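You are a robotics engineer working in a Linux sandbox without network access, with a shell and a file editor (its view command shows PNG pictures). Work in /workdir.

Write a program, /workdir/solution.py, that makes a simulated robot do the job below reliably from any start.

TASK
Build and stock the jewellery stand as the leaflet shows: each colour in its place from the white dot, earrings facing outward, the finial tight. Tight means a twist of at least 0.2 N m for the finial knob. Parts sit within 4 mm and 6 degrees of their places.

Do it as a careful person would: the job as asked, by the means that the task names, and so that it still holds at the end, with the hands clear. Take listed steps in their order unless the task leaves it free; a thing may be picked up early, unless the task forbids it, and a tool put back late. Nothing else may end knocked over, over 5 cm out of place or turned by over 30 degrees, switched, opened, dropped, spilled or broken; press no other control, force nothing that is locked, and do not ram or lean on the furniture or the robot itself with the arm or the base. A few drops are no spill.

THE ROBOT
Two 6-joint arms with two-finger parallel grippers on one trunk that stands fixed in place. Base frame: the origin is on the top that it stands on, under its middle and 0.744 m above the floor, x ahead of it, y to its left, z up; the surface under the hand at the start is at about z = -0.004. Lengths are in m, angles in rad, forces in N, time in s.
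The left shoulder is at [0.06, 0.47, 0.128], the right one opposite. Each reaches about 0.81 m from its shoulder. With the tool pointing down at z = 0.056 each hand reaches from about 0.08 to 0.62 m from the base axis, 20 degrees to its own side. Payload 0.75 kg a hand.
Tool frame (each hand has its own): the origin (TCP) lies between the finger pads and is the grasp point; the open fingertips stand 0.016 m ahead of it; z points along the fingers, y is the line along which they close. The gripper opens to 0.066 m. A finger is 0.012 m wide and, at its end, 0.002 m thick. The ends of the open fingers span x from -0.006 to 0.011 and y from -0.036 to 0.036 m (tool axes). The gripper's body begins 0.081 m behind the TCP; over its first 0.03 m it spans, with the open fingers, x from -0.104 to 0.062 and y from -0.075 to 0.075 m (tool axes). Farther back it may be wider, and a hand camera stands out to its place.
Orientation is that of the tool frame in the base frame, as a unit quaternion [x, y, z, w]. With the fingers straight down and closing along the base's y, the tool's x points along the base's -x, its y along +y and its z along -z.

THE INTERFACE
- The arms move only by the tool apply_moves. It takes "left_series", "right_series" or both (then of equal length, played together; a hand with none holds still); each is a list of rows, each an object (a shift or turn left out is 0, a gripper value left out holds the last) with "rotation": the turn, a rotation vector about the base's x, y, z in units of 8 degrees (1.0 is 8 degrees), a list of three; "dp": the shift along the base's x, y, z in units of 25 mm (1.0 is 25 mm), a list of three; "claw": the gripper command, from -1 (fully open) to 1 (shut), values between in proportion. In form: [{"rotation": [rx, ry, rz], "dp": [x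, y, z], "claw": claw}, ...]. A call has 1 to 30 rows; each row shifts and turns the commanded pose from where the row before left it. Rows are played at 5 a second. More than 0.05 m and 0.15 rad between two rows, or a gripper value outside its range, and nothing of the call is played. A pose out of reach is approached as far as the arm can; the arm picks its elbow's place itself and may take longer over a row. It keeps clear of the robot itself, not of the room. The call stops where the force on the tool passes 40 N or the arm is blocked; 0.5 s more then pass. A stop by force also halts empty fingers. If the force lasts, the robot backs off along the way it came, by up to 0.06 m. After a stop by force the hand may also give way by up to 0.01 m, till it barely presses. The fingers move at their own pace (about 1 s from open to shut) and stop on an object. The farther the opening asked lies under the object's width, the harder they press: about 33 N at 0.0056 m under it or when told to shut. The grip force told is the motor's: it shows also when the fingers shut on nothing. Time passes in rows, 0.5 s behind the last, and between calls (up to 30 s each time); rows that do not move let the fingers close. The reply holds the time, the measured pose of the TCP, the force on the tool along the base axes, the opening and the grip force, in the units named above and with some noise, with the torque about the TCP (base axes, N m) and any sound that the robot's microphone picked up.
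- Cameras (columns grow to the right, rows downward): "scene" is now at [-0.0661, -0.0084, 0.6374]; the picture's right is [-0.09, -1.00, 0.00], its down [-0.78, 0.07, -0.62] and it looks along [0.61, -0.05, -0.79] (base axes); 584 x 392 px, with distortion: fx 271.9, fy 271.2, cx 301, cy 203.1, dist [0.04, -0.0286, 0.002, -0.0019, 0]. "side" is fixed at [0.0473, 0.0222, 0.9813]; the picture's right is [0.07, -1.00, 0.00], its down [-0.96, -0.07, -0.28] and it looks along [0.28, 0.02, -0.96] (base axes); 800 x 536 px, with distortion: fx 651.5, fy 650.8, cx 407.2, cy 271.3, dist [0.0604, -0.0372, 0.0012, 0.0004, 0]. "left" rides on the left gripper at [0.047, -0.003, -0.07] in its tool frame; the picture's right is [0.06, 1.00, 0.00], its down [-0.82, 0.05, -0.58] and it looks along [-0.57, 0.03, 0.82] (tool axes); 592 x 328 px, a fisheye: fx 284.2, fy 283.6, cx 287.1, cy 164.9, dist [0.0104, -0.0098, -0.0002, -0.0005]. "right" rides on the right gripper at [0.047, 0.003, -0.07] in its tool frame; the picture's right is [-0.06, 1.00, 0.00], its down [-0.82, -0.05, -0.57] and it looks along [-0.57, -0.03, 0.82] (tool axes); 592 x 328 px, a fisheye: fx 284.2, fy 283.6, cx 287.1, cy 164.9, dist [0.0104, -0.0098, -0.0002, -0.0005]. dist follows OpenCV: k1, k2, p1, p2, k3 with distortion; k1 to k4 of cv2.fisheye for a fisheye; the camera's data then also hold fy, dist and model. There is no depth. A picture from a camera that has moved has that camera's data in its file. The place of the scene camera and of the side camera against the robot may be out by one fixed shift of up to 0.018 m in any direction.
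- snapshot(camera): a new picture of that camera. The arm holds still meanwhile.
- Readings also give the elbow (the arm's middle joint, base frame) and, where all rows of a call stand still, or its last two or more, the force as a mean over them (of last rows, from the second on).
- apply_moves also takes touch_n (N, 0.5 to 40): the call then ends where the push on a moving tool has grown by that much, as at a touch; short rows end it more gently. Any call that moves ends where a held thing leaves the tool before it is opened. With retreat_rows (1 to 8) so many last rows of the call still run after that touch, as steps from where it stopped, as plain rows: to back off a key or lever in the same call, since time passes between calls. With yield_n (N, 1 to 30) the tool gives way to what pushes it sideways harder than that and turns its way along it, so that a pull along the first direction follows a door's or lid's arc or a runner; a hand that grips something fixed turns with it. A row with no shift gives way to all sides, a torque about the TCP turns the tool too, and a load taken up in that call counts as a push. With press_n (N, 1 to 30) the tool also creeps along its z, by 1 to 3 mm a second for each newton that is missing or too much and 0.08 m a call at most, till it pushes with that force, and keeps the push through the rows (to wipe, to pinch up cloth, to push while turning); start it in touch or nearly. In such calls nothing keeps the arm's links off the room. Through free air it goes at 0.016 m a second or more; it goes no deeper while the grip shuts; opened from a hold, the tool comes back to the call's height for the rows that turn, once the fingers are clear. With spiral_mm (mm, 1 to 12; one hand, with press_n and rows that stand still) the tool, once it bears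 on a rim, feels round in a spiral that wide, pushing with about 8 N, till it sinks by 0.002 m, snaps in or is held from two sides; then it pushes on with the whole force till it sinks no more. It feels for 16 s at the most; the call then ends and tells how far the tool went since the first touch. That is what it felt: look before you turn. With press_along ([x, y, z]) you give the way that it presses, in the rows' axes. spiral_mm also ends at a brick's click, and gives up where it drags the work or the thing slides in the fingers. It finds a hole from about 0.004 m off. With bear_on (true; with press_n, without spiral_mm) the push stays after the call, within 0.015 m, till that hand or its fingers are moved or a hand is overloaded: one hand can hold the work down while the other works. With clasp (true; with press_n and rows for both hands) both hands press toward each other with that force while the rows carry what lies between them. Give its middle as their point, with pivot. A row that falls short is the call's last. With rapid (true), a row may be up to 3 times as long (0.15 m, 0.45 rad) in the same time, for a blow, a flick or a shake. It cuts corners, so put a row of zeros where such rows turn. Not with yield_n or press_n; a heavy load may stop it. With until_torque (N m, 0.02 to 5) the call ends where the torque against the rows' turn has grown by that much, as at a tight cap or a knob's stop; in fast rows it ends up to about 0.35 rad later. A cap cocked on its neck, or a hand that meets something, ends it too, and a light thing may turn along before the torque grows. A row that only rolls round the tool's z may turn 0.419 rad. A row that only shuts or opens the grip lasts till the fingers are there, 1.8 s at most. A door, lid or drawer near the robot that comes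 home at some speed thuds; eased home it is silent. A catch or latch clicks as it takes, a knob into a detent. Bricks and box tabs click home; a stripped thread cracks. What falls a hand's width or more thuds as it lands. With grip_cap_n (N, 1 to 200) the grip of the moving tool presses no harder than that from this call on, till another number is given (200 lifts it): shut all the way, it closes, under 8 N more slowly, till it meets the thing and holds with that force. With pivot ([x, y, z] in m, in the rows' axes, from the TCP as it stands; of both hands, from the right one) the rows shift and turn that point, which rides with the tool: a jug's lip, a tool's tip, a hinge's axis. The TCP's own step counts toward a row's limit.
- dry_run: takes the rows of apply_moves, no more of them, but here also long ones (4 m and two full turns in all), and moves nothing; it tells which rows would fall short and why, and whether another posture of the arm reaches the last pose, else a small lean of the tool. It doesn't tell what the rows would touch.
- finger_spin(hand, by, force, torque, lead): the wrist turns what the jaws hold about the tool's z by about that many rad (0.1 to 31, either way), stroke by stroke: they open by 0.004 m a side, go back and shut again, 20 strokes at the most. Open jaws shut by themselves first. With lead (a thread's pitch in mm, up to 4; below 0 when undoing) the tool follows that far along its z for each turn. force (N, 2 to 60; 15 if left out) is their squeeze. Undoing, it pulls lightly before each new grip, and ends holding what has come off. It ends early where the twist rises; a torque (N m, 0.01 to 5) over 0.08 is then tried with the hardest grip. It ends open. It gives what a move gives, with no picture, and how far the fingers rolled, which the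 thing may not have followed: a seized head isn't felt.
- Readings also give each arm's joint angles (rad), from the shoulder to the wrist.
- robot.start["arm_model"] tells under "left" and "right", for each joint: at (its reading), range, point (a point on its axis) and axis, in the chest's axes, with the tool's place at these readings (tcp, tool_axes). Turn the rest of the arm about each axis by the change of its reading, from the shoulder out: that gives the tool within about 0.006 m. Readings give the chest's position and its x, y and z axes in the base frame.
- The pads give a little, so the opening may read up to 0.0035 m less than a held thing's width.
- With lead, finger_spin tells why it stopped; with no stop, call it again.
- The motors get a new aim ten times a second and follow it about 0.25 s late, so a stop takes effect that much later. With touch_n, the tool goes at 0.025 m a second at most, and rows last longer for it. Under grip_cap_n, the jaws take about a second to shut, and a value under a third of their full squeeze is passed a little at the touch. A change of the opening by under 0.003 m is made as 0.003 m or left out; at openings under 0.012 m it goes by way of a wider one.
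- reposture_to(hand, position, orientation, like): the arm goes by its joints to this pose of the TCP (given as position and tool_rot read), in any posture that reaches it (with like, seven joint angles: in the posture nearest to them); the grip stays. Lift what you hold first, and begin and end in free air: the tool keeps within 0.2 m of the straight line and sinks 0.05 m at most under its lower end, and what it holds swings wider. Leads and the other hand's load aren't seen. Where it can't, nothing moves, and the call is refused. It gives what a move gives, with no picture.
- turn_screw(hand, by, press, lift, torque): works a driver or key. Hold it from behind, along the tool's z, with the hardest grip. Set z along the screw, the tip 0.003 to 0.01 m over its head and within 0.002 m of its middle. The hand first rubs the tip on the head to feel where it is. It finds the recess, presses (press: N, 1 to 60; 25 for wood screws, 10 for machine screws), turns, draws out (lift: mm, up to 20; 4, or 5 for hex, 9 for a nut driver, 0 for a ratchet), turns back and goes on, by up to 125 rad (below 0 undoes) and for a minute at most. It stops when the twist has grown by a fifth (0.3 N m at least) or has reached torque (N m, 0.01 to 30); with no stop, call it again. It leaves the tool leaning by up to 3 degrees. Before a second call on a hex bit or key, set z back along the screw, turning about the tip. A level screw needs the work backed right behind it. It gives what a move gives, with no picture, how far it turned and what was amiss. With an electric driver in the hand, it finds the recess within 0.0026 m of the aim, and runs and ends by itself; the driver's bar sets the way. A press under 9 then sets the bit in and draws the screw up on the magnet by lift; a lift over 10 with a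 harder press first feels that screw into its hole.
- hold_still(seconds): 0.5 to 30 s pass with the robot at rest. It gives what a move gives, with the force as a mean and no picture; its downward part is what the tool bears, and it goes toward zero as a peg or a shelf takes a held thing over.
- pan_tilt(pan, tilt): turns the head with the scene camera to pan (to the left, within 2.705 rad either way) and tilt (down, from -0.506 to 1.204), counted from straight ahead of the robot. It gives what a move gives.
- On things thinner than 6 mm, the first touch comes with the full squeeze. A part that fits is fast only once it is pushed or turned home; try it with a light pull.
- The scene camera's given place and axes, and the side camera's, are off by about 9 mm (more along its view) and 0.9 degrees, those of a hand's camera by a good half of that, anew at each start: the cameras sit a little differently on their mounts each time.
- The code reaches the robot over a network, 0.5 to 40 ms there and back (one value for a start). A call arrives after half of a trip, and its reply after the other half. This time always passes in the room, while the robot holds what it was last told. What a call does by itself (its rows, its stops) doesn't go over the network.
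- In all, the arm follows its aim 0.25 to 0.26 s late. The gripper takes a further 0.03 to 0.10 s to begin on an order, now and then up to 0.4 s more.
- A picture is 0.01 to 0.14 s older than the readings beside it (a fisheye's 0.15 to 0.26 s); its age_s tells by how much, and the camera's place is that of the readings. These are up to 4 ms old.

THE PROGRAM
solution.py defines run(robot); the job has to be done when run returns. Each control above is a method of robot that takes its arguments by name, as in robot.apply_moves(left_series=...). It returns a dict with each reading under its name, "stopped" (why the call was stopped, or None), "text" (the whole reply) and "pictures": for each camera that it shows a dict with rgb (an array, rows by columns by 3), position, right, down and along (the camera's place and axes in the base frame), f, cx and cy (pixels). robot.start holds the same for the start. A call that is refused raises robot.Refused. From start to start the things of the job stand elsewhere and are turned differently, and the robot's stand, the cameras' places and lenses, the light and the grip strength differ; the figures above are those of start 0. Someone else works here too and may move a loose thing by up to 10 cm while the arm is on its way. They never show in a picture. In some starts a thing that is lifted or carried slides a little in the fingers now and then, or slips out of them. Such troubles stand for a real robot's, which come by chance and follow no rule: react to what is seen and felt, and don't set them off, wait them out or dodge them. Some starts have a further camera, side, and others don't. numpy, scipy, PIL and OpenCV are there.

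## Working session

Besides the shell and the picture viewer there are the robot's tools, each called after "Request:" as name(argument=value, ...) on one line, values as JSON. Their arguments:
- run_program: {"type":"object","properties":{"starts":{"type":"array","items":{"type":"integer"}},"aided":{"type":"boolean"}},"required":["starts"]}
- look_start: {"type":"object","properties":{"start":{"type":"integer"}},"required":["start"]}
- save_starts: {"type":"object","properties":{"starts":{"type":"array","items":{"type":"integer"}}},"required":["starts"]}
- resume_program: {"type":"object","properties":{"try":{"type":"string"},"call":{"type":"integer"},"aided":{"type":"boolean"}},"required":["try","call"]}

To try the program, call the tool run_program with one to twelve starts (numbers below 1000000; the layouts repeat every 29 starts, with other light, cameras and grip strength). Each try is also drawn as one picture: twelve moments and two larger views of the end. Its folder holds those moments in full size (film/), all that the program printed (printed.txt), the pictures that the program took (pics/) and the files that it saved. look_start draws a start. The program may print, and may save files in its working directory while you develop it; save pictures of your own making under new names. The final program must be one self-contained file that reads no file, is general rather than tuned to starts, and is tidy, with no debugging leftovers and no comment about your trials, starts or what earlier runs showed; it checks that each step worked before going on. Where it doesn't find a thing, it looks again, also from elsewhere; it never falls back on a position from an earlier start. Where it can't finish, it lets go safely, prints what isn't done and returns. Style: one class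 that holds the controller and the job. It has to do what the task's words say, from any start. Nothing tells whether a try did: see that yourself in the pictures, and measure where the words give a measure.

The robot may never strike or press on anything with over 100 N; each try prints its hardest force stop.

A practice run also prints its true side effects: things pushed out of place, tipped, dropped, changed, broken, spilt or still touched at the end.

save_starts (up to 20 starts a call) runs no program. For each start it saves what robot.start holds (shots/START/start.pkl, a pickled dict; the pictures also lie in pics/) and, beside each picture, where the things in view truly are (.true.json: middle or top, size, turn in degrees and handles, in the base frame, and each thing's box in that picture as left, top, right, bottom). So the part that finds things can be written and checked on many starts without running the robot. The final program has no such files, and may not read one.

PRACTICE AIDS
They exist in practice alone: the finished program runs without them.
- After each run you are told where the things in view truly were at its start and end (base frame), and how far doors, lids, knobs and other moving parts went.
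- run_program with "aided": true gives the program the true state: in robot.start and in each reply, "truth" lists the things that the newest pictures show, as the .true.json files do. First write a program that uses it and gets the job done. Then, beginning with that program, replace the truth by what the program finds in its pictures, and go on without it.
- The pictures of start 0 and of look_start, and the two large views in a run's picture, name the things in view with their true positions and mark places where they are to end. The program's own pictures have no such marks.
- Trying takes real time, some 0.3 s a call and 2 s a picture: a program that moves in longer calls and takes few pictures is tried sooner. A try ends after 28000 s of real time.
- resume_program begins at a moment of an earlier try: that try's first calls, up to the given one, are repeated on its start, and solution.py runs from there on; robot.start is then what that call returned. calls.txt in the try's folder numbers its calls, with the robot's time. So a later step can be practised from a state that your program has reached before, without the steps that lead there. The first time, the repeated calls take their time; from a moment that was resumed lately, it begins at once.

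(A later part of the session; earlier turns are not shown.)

Request:
run_program(starts=[68,69,71,72], aided=true)

```text
start 68: the program ran to its end; ended at 418 s after 179 calls; force stops 0; side effects: js card green is still touched; picture: runs/033_start68/film.png
truly, at the start (base frame, m): jewellery stand base middle [0.35, 0.113, 0.005], turned -96.0 degrees; stand post middle [0.337, -0.165, 0.09], turned 175.0 degrees; ring tier middle [0.463, 0.358, 0.022], turned -66.0 degrees; header sign middle [0.506, 0.047, 0.005], turned -83.0 degrees; ring cone middle [0.247, -0.035, 0.017], turned -164.0 degrees; resin ring middle [0.596, -0.092, -0.003], turned -170.0 degrees; ring cone middle [0.312, -0.267, 0.017], turned 63.0 degrees; resin ring middle [0.511, -0.244, -0.003], turned 86.0 degrees; ring cone middle [0.333, -0.317, 0.017], turned 61.0 degrees; resin ring middle [0.312, -0.115, -0.003], turned -83.0 degrees; ring cone middle [0.411, 0.022, 0.002], turned -72.0 degrees; resin ring middle [0.314, -0.02, -0.003], turned 118.0 degrees; drop earring card middle [0.326, 0.401, 0.026], turned -78.0 degrees; drop earring card middle [0.295, 0.323, 0.026], turned -78.0 degrees; drop earring card middle [0.266, 0.46, 0.026], turned -78.0 degrees; drop earring card middle [0.34, 0.333, 0.026], turned -78.0 degrees
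truly, at the end (base frame, m): jewellery stand base middle [0.35, 0.113, 0.005], turned -96.0 degrees; stand post middle [0.337, -0.165, 0.09], turned 175.0 degrees; ring tier middle [0.463, 0.358, 0.022], turned -66.0 degrees; header sign middle [0.506, 0.047, 0.005], turned -83.0 degrees; ring cone middle [0.247, -0.035, 0.017], turned -164.0 degrees; resin ring middle [0.596, -0.092, -0.003], turned -170.0 degrees; ring cone middle [0.312, -0.267, 0.017], turned 63.0 degrees; resin ring middle [0.511, -0.244, -0.003], turned 86.0 degrees; ring cone middle [0.333, -0.317, 0.017], turned 61.0 degrees; resin ring middle [0.312, -0.115, -0.003], turned -83.0 degrees; ring cone middle [0.411, 0.022, 0.002], turned -72.0 degrees; resin ring middle [0.314, -0.02, -0.003], turned 118.0 degrees; drop earring card middle [0.326, 0.401, 0.026], turned -78.0 degrees; drop earring card middle [0.295, 0.323, 0.026], turned -78.0 degrees; drop earring card middle [0.266, 0.46, 0.026], turned -78.0 degrees; drop earring card middle [0.268, -0.492, 0.303], turned -9.0 degrees
green card: it slipped from the fingers; green card: the hand cannot bring it there; green card: the hand cannot bring it there; green card: the hand cannot bring it there; green card: the hand cannot bring it there; green card: the hand cannot bring it there; FAIL green card
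fitted 0 cpu 65

start 69: the program ran to its end; ended at 2580 s after 1362 calls; force stops 0; side effects: none; picture: runs/033_start69/film.png
truly, at the start (base frame, m): jewellery stand base middle [0.305, 0.077, 0.011], turned -98.0 degrees; stand post middle [0.49, -0.265, 0.095], turned 39.0 degrees; ring tier middle [0.386, 0.434, 0.028], turned 91.0 degrees; header sign middle [0.456, 0.152, 0.011], turned -64.0 degrees; ring cone middle [0.237, -0.084, 0.023], turned -41.0 degrees; resin ring middle [0.291, -0.258, 0.003], turned 158.0 degrees; ring cone middle [0.301, -0.121, 0.023], turned -142.0 degrees; resin ring middle [0.114, 0.024, 0.003], turned -122.0 degrees; ring cone middle [0.243, -0.279, 0.023], turned 34.0 degrees; resin ring middle [0.471, -0.274, 0.003], turned -147.0 degrees; ring cone middle [0.182, -0.3, 0.023], turned -173.0 degrees; resin ring middle [0.313, -0.07, 0.003], turned 18.0 degrees; drop earring card middle [0.27, 0.317, 0.032], turned -82.0 degrees; drop earring card middle [0.234, 0.242, 0.032], turned -82.0 degrees; drop earring card middle [0.215, 0.379, 0.032], turned -82.0 degrees; drop earring card middle [0.279, 0.249, 0.032], turned -82.0 degrees
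truly, at the end (base frame, m): jewellery stand base middle [0.304, 0.077, 0.011], turned -98.0 degrees; stand post middle [0.49, -0.265, 0.095], turned 39.0 degrees; ring tier middle [0.386, 0.434, 0.028], turned 91.0 degrees; header sign middle [0.456, 0.152, 0.011], turned -64.0 degrees; ring cone middle [0.237, -0.084, 0.023], turned -41.0 degrees; resin ring middle [0.291, -0.258, 0.003], turned 158.0 degrees; ring cone middle [0.301, -0.121, 0.023], turned -142.0 degrees; resin ring middle [0.114, 0.024, 0.003], turned -122.0 degrees; ring cone middle [0.243, -0.279, 0.023], turned 34.0 degrees; resin ring middle [0.471, -0.274, 0.003], turned -147.0 degrees; ring cone middle [0.182, -0.3, 0.023], turned -173.0 degrees; resin ring middle [0.313, -0.07, 0.003], turned 18.0 degrees; drop earring card middle [0.25, 0.119, 0.037], turned -128.0 degrees; drop earring card middle [0.239, 0.05, 0.037], turned -68.0 degrees; drop earring card middle [0.184, 0.365, 0.012], turned -82.0 degrees; drop earring card middle [0.359, 0.033, 0.037], turned 52.0 degrees
green card: it slipped from the fingers; green card: it cannot be found; OK green card
blue card: it slipped from the fingers; blue card: neither hand can bring it there; blue card: neither hand can bring it there; blue card: neither hand can bring it there; blue card: neither hand can bring it there; blue card: neither hand can bring it there; FAIL blue card
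purple card: it slipped from the fingers; OK purple card
yellow card: it slipped from the fingers; yellow card: the left hand was stopped; yellow card: the left hand was stopped; yellow card: the left hand was stopped; yellow card: the left hand was stopped; yellow card: the left hand was stopped; FAIL yellow card
orange card: it slipped from the fingers; OK orange card
red card: it slipped from the fingers; red card: it does not go in; red card: it does not go in; red card: it cannot be found; OK red card
fitted 4 cpu 292

start 71: the program ran to its end; ended at 2415 s after 1443 calls; force stops 0; side effects: js card blue is still touched; picture: runs/033_start71/film.png
truly, at the start (base frame, m): jewellery stand base middle [0.32, 0.023, 0.003], turned -169.0 degrees; stand post middle [0.54, -0.298, 0.084], turned -133.0 degrees; ring tier middle [0.415, 0.312, 0.019], turned 1.0 degrees; header sign middle [0.462, 0.021, 0.003], turned -70.0 degrees; ring cone middle [0.432, -0.38, 0.014], turned -20.0 degrees; resin ring middle [0.146, -0.297, -0.005], turned -165.0 degrees; ring cone middle [0.243, -0.126, 0.014], turned -40.0 degrees; resin ring middle [0.313, -0.31, -0.005], turned 115.0 degrees; ring cone middle [0.366, -0.371, 0.014], turned -66.0 degrees; resin ring middle [0.378, -0.107, -0.005], turned 9.0 degrees; ring cone middle [0.45, -0.111, 0.014], turned 164.0 degrees; resin ring middle [0.629, -0.317, -0.005], turned 10.0 degrees; drop earring card middle [0.241, 0.273, 0.023], turned -78.0 degrees; drop earring card middle [0.212, 0.198, 0.023], turned -78.0 degrees; drop earring card middle [0.183, 0.329, 0.023], turned -78.0 degrees; drop earring card middle [0.255, 0.207, 0.023], turned -78.0 degrees
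truly, at the end (base frame, m): jewellery stand base middle [0.321, 0.023, 0.003], turned -169.0 degrees; stand post middle [0.54, -0.298, 0.084], turned -133.0 degrees; ring tier middle [0.415, 0.312, 0.019], turned 1.0 degrees; header sign middle [0.462, 0.021, 0.003], turned -70.0 degrees; ring cone middle [0.432, -0.38, 0.014], turned -20.0 degrees; resin ring middle [0.146, -0.297, -0.005], turned -165.0 degrees; ring cone middle [0.243, -0.126, 0.014], turned -40.0 degrees; resin ring middle [0.313, -0.31, -0.005], turned 115.0 degrees; ring cone middle [0.366, -0.371, 0.014], turned -66.0 degrees; resin ring middle [0.378, -0.107, -0.005], turned 9.0 degrees; ring cone middle [0.45, -0.111, 0.014], turned 164.0 degrees; resin ring middle [0.629, -0.317, -0.005], turned 10.0 degrees; drop earring card middle [0.238, 0.279, 0.023], turned -77.0 degrees; drop earring card middle [0.21, 0.203, 0.023], turned -77.0 degrees; drop earring card middle [0.18, 0.334, 0.023], turned -77.0 degrees; drop earring card middle [0.298, -0.041, 0.028], turned -19.0 degrees
green card: it slipped from the fingers; OK green card
blue card: it slipped from the fingers; blue card: it does not go in; blue card: it does not go in; blue card: it does not go in; blue card: it does not go in; blue card: it does not go in; FAIL blue card
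fitted 1 cpu 114

start 72: the program ran to its end; ended at 2588 s after 1156 calls; force stops 0; side effects: none; picture: runs/033_start72/film.png
truly, at the start (base frame, m): jewellery stand base middle [0.195, -0.025, 0.011], turned -129.0 degrees; stand post middle [0.35, -0.331, 0.096], turned 145.0 degrees; ring tier middle [0.42, 0.356, 0.029], turned -35.0 degrees; header sign middle [0.508, -0.199, 0.011], turned -107.0 degrees; ring cone middle [0.418, 0.095, 0.023], turned 6.0 degrees; resin ring middle [0.387, -0.41, 0.003], turned 173.0 degrees; ring cone middle [0.269, -0.217, 0.023], turned -120.0 degrees; resin ring middle [0.359, 0.047, 0.003], turned 138.0 degrees; ring cone middle [0.379, 0.101, 0.023], turned -99.0 degrees; resin ring middle [0.437, -0.321, 0.003], turned 65.0 degrees; ring cone middle [0.383, -0.022, 0.023], turned 78.0 degrees; resin ring middle [0.603, -0.209, 0.003], turned 42.0 degrees; drop earring card middle [0.259, 0.255, 0.033], turned -60.0 degrees; drop earring card middle [0.254, 0.171, 0.033], turned -60.0 degrees; drop earring card middle [0.184, 0.292, 0.033], turned -60.0 degrees; drop earring card middle [0.295, 0.195, 0.033], turned -60.0 degrees
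truly, at the end (base frame, m): jewellery stand base middle [0.2, -0.027, 0.011], turned -132.0 degrees; stand post middle [0.35, -0.331, 0.096], turned 145.0 degrees; ring tier middle [0.407, 0.257, 0.029], turned -35.0 degrees; header sign middle [0.508, -0.199, 0.011], turned -107.0 degrees; ring cone middle [0.418, 0.095, 0.023], turned 6.0 degrees; resin ring middle [0.387, -0.41, 0.003], turned 173.0 degrees; ring cone middle [0.269, -0.217, 0.023], turned -120.0 degrees; resin ring middle [0.359, 0.047, 0.003], turned 138.0 degrees; ring cone middle [0.379, 0.101, 0.023], turned -99.0 degrees; resin ring middle [0.437, -0.321, 0.003], turned 65.0 degrees; ring cone middle [0.383, -0.022, 0.023], turned 78.0 degrees; resin ring middle [0.603, -0.209, 0.003], turned 42.0 degrees; drop earring card middle [0.252, 0.267, 0.033], turned -59.0 degrees; drop earring card middle [0.131, -0.012, 0.037], turned -103.0 degrees; drop earring card middle [0.174, 0.303, 0.033], turned -59.0 degrees; drop earring card middle [0.221, -0.094, 0.037], turned 18.0 degrees
green card: it slipped from the fingers; green card: it cannot be found; OK green card
blue card: it slipped from the fingers; OK blue card
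purple card: it slipped from the fingers; purple card: it does not go in; purple card: it did not stay in its place; purple card: neither hand can bring it there; purple card: neither hand can bring it there; purple card: neither hand can bring it there; FAIL purple card
yellow card: it slipped from the fingers; yellow card: the fingers missed it; yellow card: the fingers missed it; yellow card: the fingers missed it; yellow card: it cannot be found; yellow card: the fingers missed it; FAIL yellow card
orange card: it slipped from the fingers; orange card: it slipped from the fingers; OK orange card
red card: it slipped from the fingers; red card: the fingers missed it; red card: the fingers missed it; red card: the fingers missed it; red card: the fingers missed it; red card: the fingers missed it; FAIL red card
fitted 3 cpu 472
```

```bash
cd /workdir; ls; wc -l dev/src/*.py; ls dev
```

```text
dev
pics
runs
shots
solution.py
start0
  144 dev/src/1_geom.py
  160 dev/src/2_shapes.py
  291 dev/src/3_vision.py
   58 dev/src/3z_job.py
  198 dev/src/4_est.py
  162 dev/src/5_move.py
  304 dev/src/6_find.py
  366 dev/src/7_hands.py
   83 dev/src/8_work.py
 1766 total
__pycache__
ba.py
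bm0.py
bm1.py
bm2.py
build.sh
c1.py
c2.py
c3.py
collect.py
core.py
d1.py
d2.py
d3.py
d4.py
d5.py
d6.py
dbg.py
drop.py
e1.py
e2.py
e3.py
e4.py
e5.py
ed.py
f1.py
f2.py
f3.py
f4.py
f5.py
fr.py
g1.py
g2.py
g3.py
g4.py
g5.py
g6.py
g7.py
geo.py
j1.py
k0.py
l1.py
l2.py
lg.sh
lib0.py
m1.py
m2.py
m3.py
mont.py
ov.py
ov2.py
ov3.py
p1.py
p2.py
p3.py
p4.py
raw.py
rec.py
rp.py
sh.py
sm.py
sol_dev.py
src
src_ctx3
src_ctx4
src_ctx5
src_ctx6
t.py
tr.py
tr2.py
truth.py
up.py
util.py
vis0.py
```

```bash
cd /workdir/dev; cat src/8_work.py
```

```text
    # The job.

    @property
    def to_do(self):
        return [part for part in PARTS if not any(thing.fitted is part for thing in self.things)]

    def bring(self, arm, seat):
        """Brings the held part to a seat or, if the hand cannot get there, to a halt."""
        if arm.held.kind == "card" and arm.held.fallen:
            arm = self.hand_over(arm)
        self.insert(arm, [seat] + self.halts(arm.held))

    def fit_next(self):
        """Takes the next part to its seat, by way of a halt if need be."""
        for arm in self.arms:
            if arm.held:
                self.confirm(self.the("base"))
                self.bring(arm, self.task.seat)
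        task = self.task
        if not task or not any(thing is task.thing for thing in self.spares(task.part)):
            part, thing = self.pair()
            task = self.task = Record(part=part, thing=thing, seat=self.seat(part))
        for _ in range(6):
            if task.thing.seat is task.seat:
                task.thing.fitted, self.task = task.part, None
                return
            if not self.is_there(task.thing):
                self.forget(task.thing)
            if not any(thing is task.thing for thing in self.spares(task.part)):
                raise Unfinished("it cannot be found")
            arm, grasp, hold, target = self.plan(task.thing, task.seat)
            self.pick(arm, task.thing, grasp, hold)
            self.bring(arm, target)
        raise Unfinished("it cannot be brought there")

    def persist(self, step, tries):
        """Runs a step until it has worked."""
        self.setbacks = 0
        while self.setbacks < tries - 1:
            with suppress(Unfinished):
                return step()
            self.setbacks += 1
        return step()

    def inspect(self):
        """Looks whether the cards, cones and rings still sit in their places."""
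        for thing in self.things[::-1]:
            if thing.fitted and thing.kind in ("card", "cone", "ring"):
                with suppress(Unfinished):
                    if not self.is_there(thing):
                        self.forget(thing)

    def fit_all(self):
        for _ in range(2 * len(PARTS)):
            if not self.to_do:
                return
            self.persist(self.fit_next, 8)
            if self.setbacks:
                self.inspect()
        raise Unfinished("the parts do not stay in their places")

    def work(self):
        try:
            self.prepare()
            self.fit_all()
            self.persist(self.tighten, 3)
            self.tight = True
            self.inspect()
            self.fit_all()
        except (Unfinished, ValueError, self.robot.Refused) as trouble:
            names = [part.name for part in self.to_do] + ["the last look" if self.tight else "tightening the finial"]
            print("Stopped at: %s (%s). Not done: %s." % (names[0], trouble, ", ".join(names)))
        for arm in self.arms:
            with suppress(Unfinished):
                if arm.held:
                    rests = frame(), grounded(arm.held.form, self.pose(arm.held))
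                    self.insert(arm, [spot for rest in rests for spot in self.spots(arm.held, rest)])
        with suppress(Unfinished):
            self.park()


def run(robot):
    StandBuilder(robot).work()
```

```bash
cd /workdir/dev; cat src/7_hands.py
```

```text
    # Choosing how to hold a part.

    def seat(self, part):
        return Record(parent=self.the(part.parent), place=part.place, depth=part.depth)

    def place(self, seat):
        return self.pose(seat.parent) @ self.sized(seat.place)

    def gap(self, grasp):
        """The opening with which the fingers go round a part."""
        return grasp.width * self.scale + CLEAR * (0.6 if grasp.edgewise else 1)

    def rise(self, thing, seat):
        """How far the hand must go up to have the part, or else the open fingers, clear."""
        return max(seat.depth if seat else 0, thing.form.height - GRASPS[thing.kind][0].height) + 0.02

    def holds(self, thing, grasp):
        """The tool poses of a grasp in the part's axes, for each of the part's twin poses."""
        return (self.sized(grasp.pads) @ frame(-PAD)).reshape(thing.form.folds, -1, 4, 4)

    def effort(self, arm, thing, grasp, tools, rise):
        """How awkward it is to come down to each of these tool poses; infinite where it cannot be done."""
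        q = np.array([self.joints(arm, raised(tools, up)) for up in (0, rise / 2, rise)])
        spare, cost, slant = slack(q).min(0), np.full(tools.shape[:-2], np.inf), abs(tools[..., 2, 1])
        able = (spare > 0.01) & (abs(q[2] - q[0]).max(-1) < 0.9) & (slant < 0.75) & (tools[..., 2, 2] < 0.2)
        held, arm.held = arm.held, None
        room = self.room(arm, q[:, able], self.gap(grasp), [thing], floor=-0.007).min(0)
        tilt, arm.held = np.arccos(-tools[able][:, 2, 2].clip(-1, 1)), held
        cramp = np.interp(room / MM, [-1, 4, 6, 12, 40], [20, 3, 2, 1, 0.3], left=np.inf)
        cost[able] = 0.08 / spare[able] + cramp + 2 * tilt ** 2 + 12 * slant[able] + 8 * grasp.edgewise
        return cost

    def efforts(self, thing, pose, seat):
        """The efforts for a part at a pose: by arm, by twin pose, and by hold through all its grasps."""
        costs = []
        for grasp in GRASPS[thing.kind]:
            holds = self.holds(thing, grasp)
            blind = 1.5 * (holds[..., 2, 0] * BLIND_TILT.get(thing.kind, 0) > 0.05)
            costs.append([self.effort(arm, thing, grasp, pose @ holds, self.rise(thing, seat)) + blind for arm in self.arms])
        return np.concatenate(costs, 2)

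    def spots(self, thing, rest):
        """Seats on free spots of the table, for a part that is to rest there in a given way."""
        spots = self.rng.permutation(self.cells[norm((self.cells - [0.32, 0, 0]) * [1, 0.55, 1]) < 0.22])[::5]
        free = self.clearance(spots, [t for t in self.things if t is not thing]) - extent(thing.form, rest)
        return [Record(parent=self.table, place=frame(spots[k]) @ turn(2, 2.4 * n) @ rest, depth=0)
                for n, k in enumerate(np.argsort(-np.minimum(free, 0.04), kind="stable")[:24]) if free[k] > 0.005]

    def halts(self, thing):
        """Free seats, and spots on the table, where a part can be set down and taken anew."""
        seats = [self.seat(part) for part in PARTS if part.kind == thing.kind in ("card", "cone")]
        if thing.kind == "card":
            seats += [Record(parent=self.the("rack"), place=slot, depth=0.015) for slot in RACK_SLOTS]
            seats += [Record(parent=s.parent, place=s.place @ turn(2, np.pi), depth=s.depth) for s in seats]
        taken = np.array([self.pose(t)[:3, 3] for t in self.things if t is not thing])
        seats = [seat for seat in seats if norm(taken - self.place(seat)[:3, 3]).min() > 0.01]
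        for _, rest, _ in RESTS[thing.kind]:
            if thing.kind != "card" and (lean(rest) < 0.1 or lean(self.pose(thing)) > 0.3):
                seats += self.spots(thing, rest)
        return seats

    def leg(self, start, end):
        """The effort of a move for each way to take the part, given the efforts at its two ends."""
        return start + end.min(1, keepdims=True)

    def plan(self, thing, seat):
        """The arm, grasp and hold with which to take a part, and where to: its seat, or a halt on the way there.

        After setbacks it chooses more freely."""
        here, there = self.efforts(thing, self.pose(thing), thing.seat), self.efforts(thing, self.place(seat), seat)
        ways = [(grasp, holds) for grasp in GRASPS[thing.kind] for holds in self.holds(thing, grasp).swapaxes(0, 1)]
        there[..., [grasp.edgewise for grasp, _ in ways]] = 0
        here += max(self.setbacks - 1, 0) * self.rng.random(here.shape)
        options = [(self.leg(here, there), seat)]
        for halt in self.halts(thing) if options[0][0].min() > 6 else ():
            between = self.efforts(thing, self.place(halt), halt)
            shaky = thing.kind in ("cone", "post") and not halt.depth and lean(halt.place) < 1
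            options.append((self.leg(here, between) + self.leg(between, there).min() + 5 * shaky, halt))
        costs, target = min(options, key=lambda option: option[0].min())
        if costs.min() == np.inf:
            raise Unfinished("neither hand can bring it there")
        side, twin, index = np.unravel_index(costs.argmin(), costs.shape)
        grasp, holds = ways[index]
        return self.arms[side], grasp, holds[twin], target

    def pair(self):
        """The next part and the thing for it. Like things are shared out by effort, and the hardest goes first."""
        parts = [part for part in self.to_do if part.name == self.to_do[0].name]
        self.search(parts)
        things = self.spares(parts[0])[:len(parts)]
        if not things:
            raise Unfinished("it cannot be found")
        if len(parts) == 1:
            return parts[0], things[0]
        here = [self.efforts(thing, self.pose(thing), thing.seat) for thing in things]
        there = [self.efforts(things[0], self.place(seat), seat) for seat in map(self.seat, parts)]
        costs = np.array([[min(self.leg(a, b).min(), 20 + min(b.min(), 9)) for b in there] for a in here])
        row, column = max(zip(*linear_sum_assignment(costs)), key=lambda cell: costs[cell])
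        return parts[column], things[row]

    # Taking a part.

    def fingers(self, arm, gap):
        self.play(arm, [arm.command], gap)

    def grips(self, arm, grasp):
        return grasp.width / 3 < arm.opening < grasp.width * self.scale + 0.003 and arm.squeeze > 0.6

    def pinch(self, arm, width):
        """Sets the fingertips lightly down beside a flat card, and shuts them bit by bit until they just hold it."""
        for _ in range(3):
            if arm.force[2] < 5:
                self.slide(arm, self.pose(arm) @ frame(UP * 0.002), 0.003, free=False)
        for lift in (0, 0.3, 0.5):
            if arm.force[2] > 2.5:
                self.slide(arm, frame(UP * lift * MM) @ self.pose(arm), free=False)
        for spare in np.arange(0.8, -2, -0.2):
            if arm.squeeze < 1.7:
                self.fingers(arm, width + 0.005)
                self.fingers(arm, width + spare * MM)

    def settle(self, arm, goal, height=1.3 * MM):
        """Brings the tool to a pose as exactly as the arm allows, and to within height of its level."""
        for attempt in range(10):
            if not self.slide(arm, goal, 0.005):
                raise Unfinished("the " + arm.name + " hand was stopped")
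            miss = (self.pose(arm) - goal)[:3, 3] / (1 + 0.1 * attempt)
            if norm(miss[:2]) < 0.7 * MM and abs(miss[2]) < height:
                return

    @contextmanager
    def above(self, arm, top, gap=None):
        """Brings the tool to a pose over the work, and afterwards straight up to that level again."""
        self.travel(arm, self.joints(arm, top), gap)
        try:
            yield
        finally:
            self.slide(arm, frame(UP * (top - self.pose(arm))[2, 3]) @ self.pose(arm), 0.005, free=False)

    def approach(self, arm, thing, hold, heights):
        """Lowers the open fingers round a thing, looking at it on the way."""
        for height in heights:
            self.doubt(thing, [0.3, 0.3, 0.1, 0, 0, 0])
            if self.measure(self.snap(arm), thing, 0.27, NUDGE) is False:
                raise Unfinished("it is not where it was seen")
            self.settle(arm, raised(self.pose(thing) @ hold, height), 1.3 * MM + height / 4)

    def pick(self, arm, thing, grasp, hold):
        rise = self.rise(thing, thing.seat)
        with self.above(arm, raised(self.pose(thing) @ hold, rise), self.gap(grasp)):
            self.approach(arm, thing, hold, (rise / 2, 0))
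            self.measure(self.snap(arm), thing)
            if grasp.edgewise:
                self.pinch(arm, grasp.width * self.scale)
            else:
                self.fingers(arm, 0)
            if not self.grips(arm, grasp):
                self.fingers(arm, max(arm.opening + CLEAR, self.gap(grasp)))
                raise Unfinished("the fingers missed it")
            pad, wanted = self.pose(arm) @ frame(PAD), hold @ frame(PAD)
            astray = twist(inverse(pad) @ self.pose(thing) @ wanted) * [1, 0, 1, 0, 1, grasp.round]
            self.attach(thing, arm, pad @ motion(astray) @ inverse(wanted), [0.5, 0.3, 0.5, 0.6, 1, 0.6], pad)
            arm.held, thing.seat, thing.grasp, giver = thing, None, grasp, self.other(arm)
            if giver.held is thing:
                giver.held = None
                self.fingers(giver, WIDEST)
        self.check_hold(arm)

    def check_hold(self, arm):
        if arm.held and not self.grips(arm, arm.held.grasp):
            self.forget(arm.held)
            arm.held = None
            raise Unfinished("it slipped from the fingers")

    def meeting(self, giver, card):
        """Joint readings with which to hold out a card, and the hold by which the other hand can then take it."""
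        grasp, costs = GRASPS["card"][0], []
        holds = self.holds(card, grasp)[0]
        q = self.joints(giver, frame(MEETING) @ approaches((40, 55, 70))[:, :, None] @ turn(2, np.arange(12) * 30 * DEG))
        q = q[slack(q) > 0.15]
        for posture in q:
            giver.waits, tools = posture, self.links(giver, posture)[-1] @ self.grip(giver) @ holds
            costs.append(self.effort(self.other(giver), card, grasp, tools, 0.03) + 0.1 / slack(posture))
        giver.waits = giver.q
        costs = np.array(costs) + 8 * holds[:, 2, 0] ** 2 + 1.5 * (holds[:, 2, 0] > 0.05)
        if costs.min() == np.inf:
            raise Unfinished("the hands cannot meet")
        return q[costs.min(1).argmin()], holds[costs.min(0).argmin()]

    def hand_over(self, giver):
        """Holds out a fallen card to see where its earrings hang. Unless it is held by its faces at the top,
        the other hand takes it so. Gives the arm that then holds it."""
        card, taker, twins = giver.held, self.other(giver), flips(giver.held.form)
        try:
            giver.waits = OFFERING * giver.signs
            self.travel(giver, giver.waits)
            self.check_hold(giver)
            views, votes = [self.snap(giver)], np.zeros(len(twins))
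            self.measure(views[0], card, moved=SLIDE)
            for side in (-2, 2):
                views.append(self.look_at(self.middle(card), 0.17, 1, side * self.pose(card)[:3, 1], 1.3, [taker]))
            for view in views:
                found = self.glimpse(view, card, [3] * 6)
                if found.share > 0.45:
                    votes += [earrings(view, M) for M in self.as_seen(view, card) @ motion(found.twist) @ twins]
            if not votes.any():
                raise Unfinished("its face cannot be made out")
            card.offset = card.offset @ twins[votes.argmax()]
            if card.grasp.edgewise or norm(carry(self.grip(giver), CARD_HEAD).mean(0) - PAD) > 0.025:
                giver.waits, hold = self.meeting(giver, card)
                self.travel(giver, giver.waits)
                self.doubt(card, [2.5] * 3 + [1.5] * 3)
                self.pick(taker, card, GRASPS["card"][0], hold)
            card.fallen = False
        finally:
            self.park()
            giver.waits, self.active = PARKED * giver.signs, giver
        return card.parent

    # Fitting a part.

    def sight(self, view, seat):
        """Measures the large things that a seat belongs to. Tells whether those in view are in their place."""
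        guides = [t for t in self.things if t.kind in LARGE and self.root(t) is self.root(seat.parent)]
        results = [self.measure(view, guide, 0.5, NUDGE) for guide in guides]
        return True in results or False not in results

    def height(self, thing, seat):
        return (self.pose(thing) - self.place(seat))[2, 3]

    def sink(self, arm, seat, level, leads):
        """Lowers the held part to a level over its seat. The command leads it by a few mm, so it never presses hard."""
        thing, start, stalls = arm.held, self.pose(arm), 0
        while stalls < len(leads):
            before = self.height(thing, seat)
            if before < level:
                return True
            lead = min(leads[stalls] * MM, before + 0.001)
            self.slide(arm, frame(UP * ((self.pose(arm) - start)[2, 3] - lead)) @ start, 0.003, free=False)
            bending = thing.kind == "card" and arm.force[2] > 5.5
            stalls = stalls + 1 + bending if bending or self.height(thing, seat) > before - 0.0008 else 0
        return False

    def has_caught(self, arm):
        """Tries with a light pull whether the finial's thread has caught: if so, the sign comes along."""
        start = self.pose(arm)
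        self.settle(arm, frame(UP * 0.006) @ start)
        lift = self.glimpse(self.snap(arm), self.the("sign"), (2, 2, 4, 1, 1, 2)).twist[2]
        self.slide(arm, start, 0.003, free=False)
        return lift > 0.0025

    def beside(self, arm, tool):
        """A pose next to this one, if there is room, from which the held part does not hide its seat."""
        width = abs(carry(self.grip(arm), arm.held.form.edges[:, :3])[:, 1]).max() + 0.01
        poses = tool @ frame(np.outer([0, -width, width], [0, 1, 0]))
        q = self.joints(arm, poses)
        room = np.minimum(self.room(arm, q, arm.opening, floor=0), 0.2 * slack(q))
        return poses[np.argmax([0.007, *room[1:]])]

    def feel(self, arm, seat, tool):
        """Brings the held part over its seat, finds the opening with light pecks, and lowers it all the way."""
        thing, depth = arm.held, seat.depth * self.scale
        light, brisk, firm = ((3, 3),) * 3 if thing.kind == "card" else ((4, 4.5), (9, 6), (4, 6, 8))
        for k, peck in enumerate(PECKS):
            if k % 5 == 0:
                if k:
                    self.slide(arm, tool(self.rise(thing, seat)))
                    self.slide(arm, self.beside(arm, tool(self.rise(thing, seat))))
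                self.check_hold(arm)
                view = self.snap(arm)
                self.doubt(thing, [0.2, 0.1, 0.2, 0.2, 0.7, 0.2])
                self.measure(view, thing, moved=SLIDE)
                if not self.sight(view, seat):
                    raise Unfinished("its place has moved")
                self.slide(arm, tool(self.rise(thing, seat)))
                self.slide(arm, tool(depth + 0.01))
                self.sight(self.snap(arm), seat)
            self.settle(arm, frame(peck) @ tool(depth + 0.004), 0.003)
            if self.sink(arm, seat, max(depth - 0.004, 0.0012), light):
                self.sink(arm, seat, 0.012, brisk)
                self.sink(arm, seat, 0.0012, firm)
            if self.height(thing, seat) < (0.0022 if thing.kind == "finial" else 0.003) or thing.kind == "finial" and self.has_caught(arm):
                return
            self.slide(arm, frame(UP * (depth + 0.006 - self.height(thing, seat))) @ self.pose(arm), 0.005, free=False)
        raise Unfinished("it does not go in")

    def insert(self, arm, seats):
        """Sets the held part into the first of these seats that the hand can reach, and lets go of it."""
        def tool(height):
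            return frame(UP * height) @ self.place(seat) @ twin @ inverse(self.grip(arm))

        thing = arm.held
        twins = turn(2, np.arange(thing.form.folds) * 2 * np.pi / thing.form.folds)
        for seat in seats:
            costs = self.effort(arm, thing, thing.grasp, self.place(seat) @ twins @ inverse(self.grip(arm)),
                                self.rise(thing, seat))
            if costs.min() < np.inf:
                break
        else:
            raise Unfinished("the hand cannot bring it there")
        twin = twins[costs.argmin()]
        with self.above(arm, self.beside(arm, tool(self.rise(thing, seat)))):
            self.feel(arm, seat, tool)
            self.check_hold(arm)
            self.let_go(arm, thing)
            self.attach(thing, seat.parent, self.place(seat), PLAY[thing.kind])
            self.doubt(thing, [1.5 * (not seat.depth)] * 2 + [0] * 4)
            arm.held, thing.seat = None, seat if seat.depth else None
        if not self.measure(self.snap(arm), thing) and not self.is_there(thing):
            self.forget(thing)
            raise Unfinished("it did not stay in its place")

    def let_go(self, arm, thing):
        self.slide(arm, self.pose(arm), free=False)
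        self.fingers(arm, self.gap(thing.grasp))

    # Tightening the finial.

    def swing(self, finial, tool, angles):
        """A tool pose turned clockwise about the finial's axis."""
        axis = frame(self.middle(finial))
        return axis @ turn(2, -np.asarray(angles)) @ inverse(axis) @ tool

    def stroke(self, arm, finial, span, twists):
        """Turns the gripped finial step by step, noting the twists, and tells whether it has become tight.

        Once the twist rises the hand bears down a little, so that the stand does not turn along on the table."""
        start, angle = self.pose(arm), 0
        while angle < span - 0.01:
            rising = np.mean(twists[-2:]) > TIGHT / 2
            step, lead = (7.5 * DEG, 0.006 - 0.003 * (len(twists) % 2)) if rising else (15 * DEG, 0.002)
            angle, level = min(span, angle + step), (self.pose(arm) - start)[2, 3] - lead
            if not self.slide(arm, frame(UP * level) @ self.swing(finial, start, angle), 0.015, free=False):
                raise Unfinished("the hand was stopped")
            twists.append(self.reading[arm.name + "_moment"][2])
            if sum(np.array(twists) > TIGHT + min(np.median(twists), 0.07)) > 7:
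                return True
        return False

    def tighten(self):
        """Screws the finial down stroke by stroke, with a deep grip that does not slip so soon."""
        finial, options = self.the("finial"), []
        holds, rise = frame(-UP * 0.006) @ self.holds(finial, finial.grasp), self.rise(finial, None) + 0.006
        for arm, costs in zip(self.arms, self.efforts(finial, self.pose(finial), None)):
            for steps in (3, 6, 10):
                worst = np.max([np.roll(costs, k, 0) for k in range(steps + 1)], 0) + 3 / steps
                options.append((worst.min(), arm, holds.reshape(-1, 4, 4)[worst.argmin()], steps * 15 * DEG))
        cost, arm, hold, span = min(options, key=lambda option: option[0])
        if cost == np.inf:
            raise Unfinished("neither hand can turn it")
        twists = [0]
        with self.above(arm, raised(self.pose(finial) @ hold, rise), self.gap(finial.grasp)):
            for _ in range(int(12 * 2 * np.pi / span)):
                self.doubt(finial, [0, 0, 0.5, 0, 0, 0])
                self.approach(arm, finial, hold, [0])
                self.fingers(arm, 0)
                try:
                    if self.grips(arm, finial.grasp) and self.stroke(arm, finial, span, twists):
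                        break
                finally:
                    self.let_go(arm, finial)
                self.follow(arm, self.joints(arm, self.swing(finial, self.pose(finial) @ hold, np.linspace(span, 0, 20))))
            else:
                raise Unfinished("it does not become tight")
        if not self.is_there(finial) or self.height(finial, finial.seat) > 0.003 - THREAD:
            raise Unfinished("it has not come down on the sign")
```

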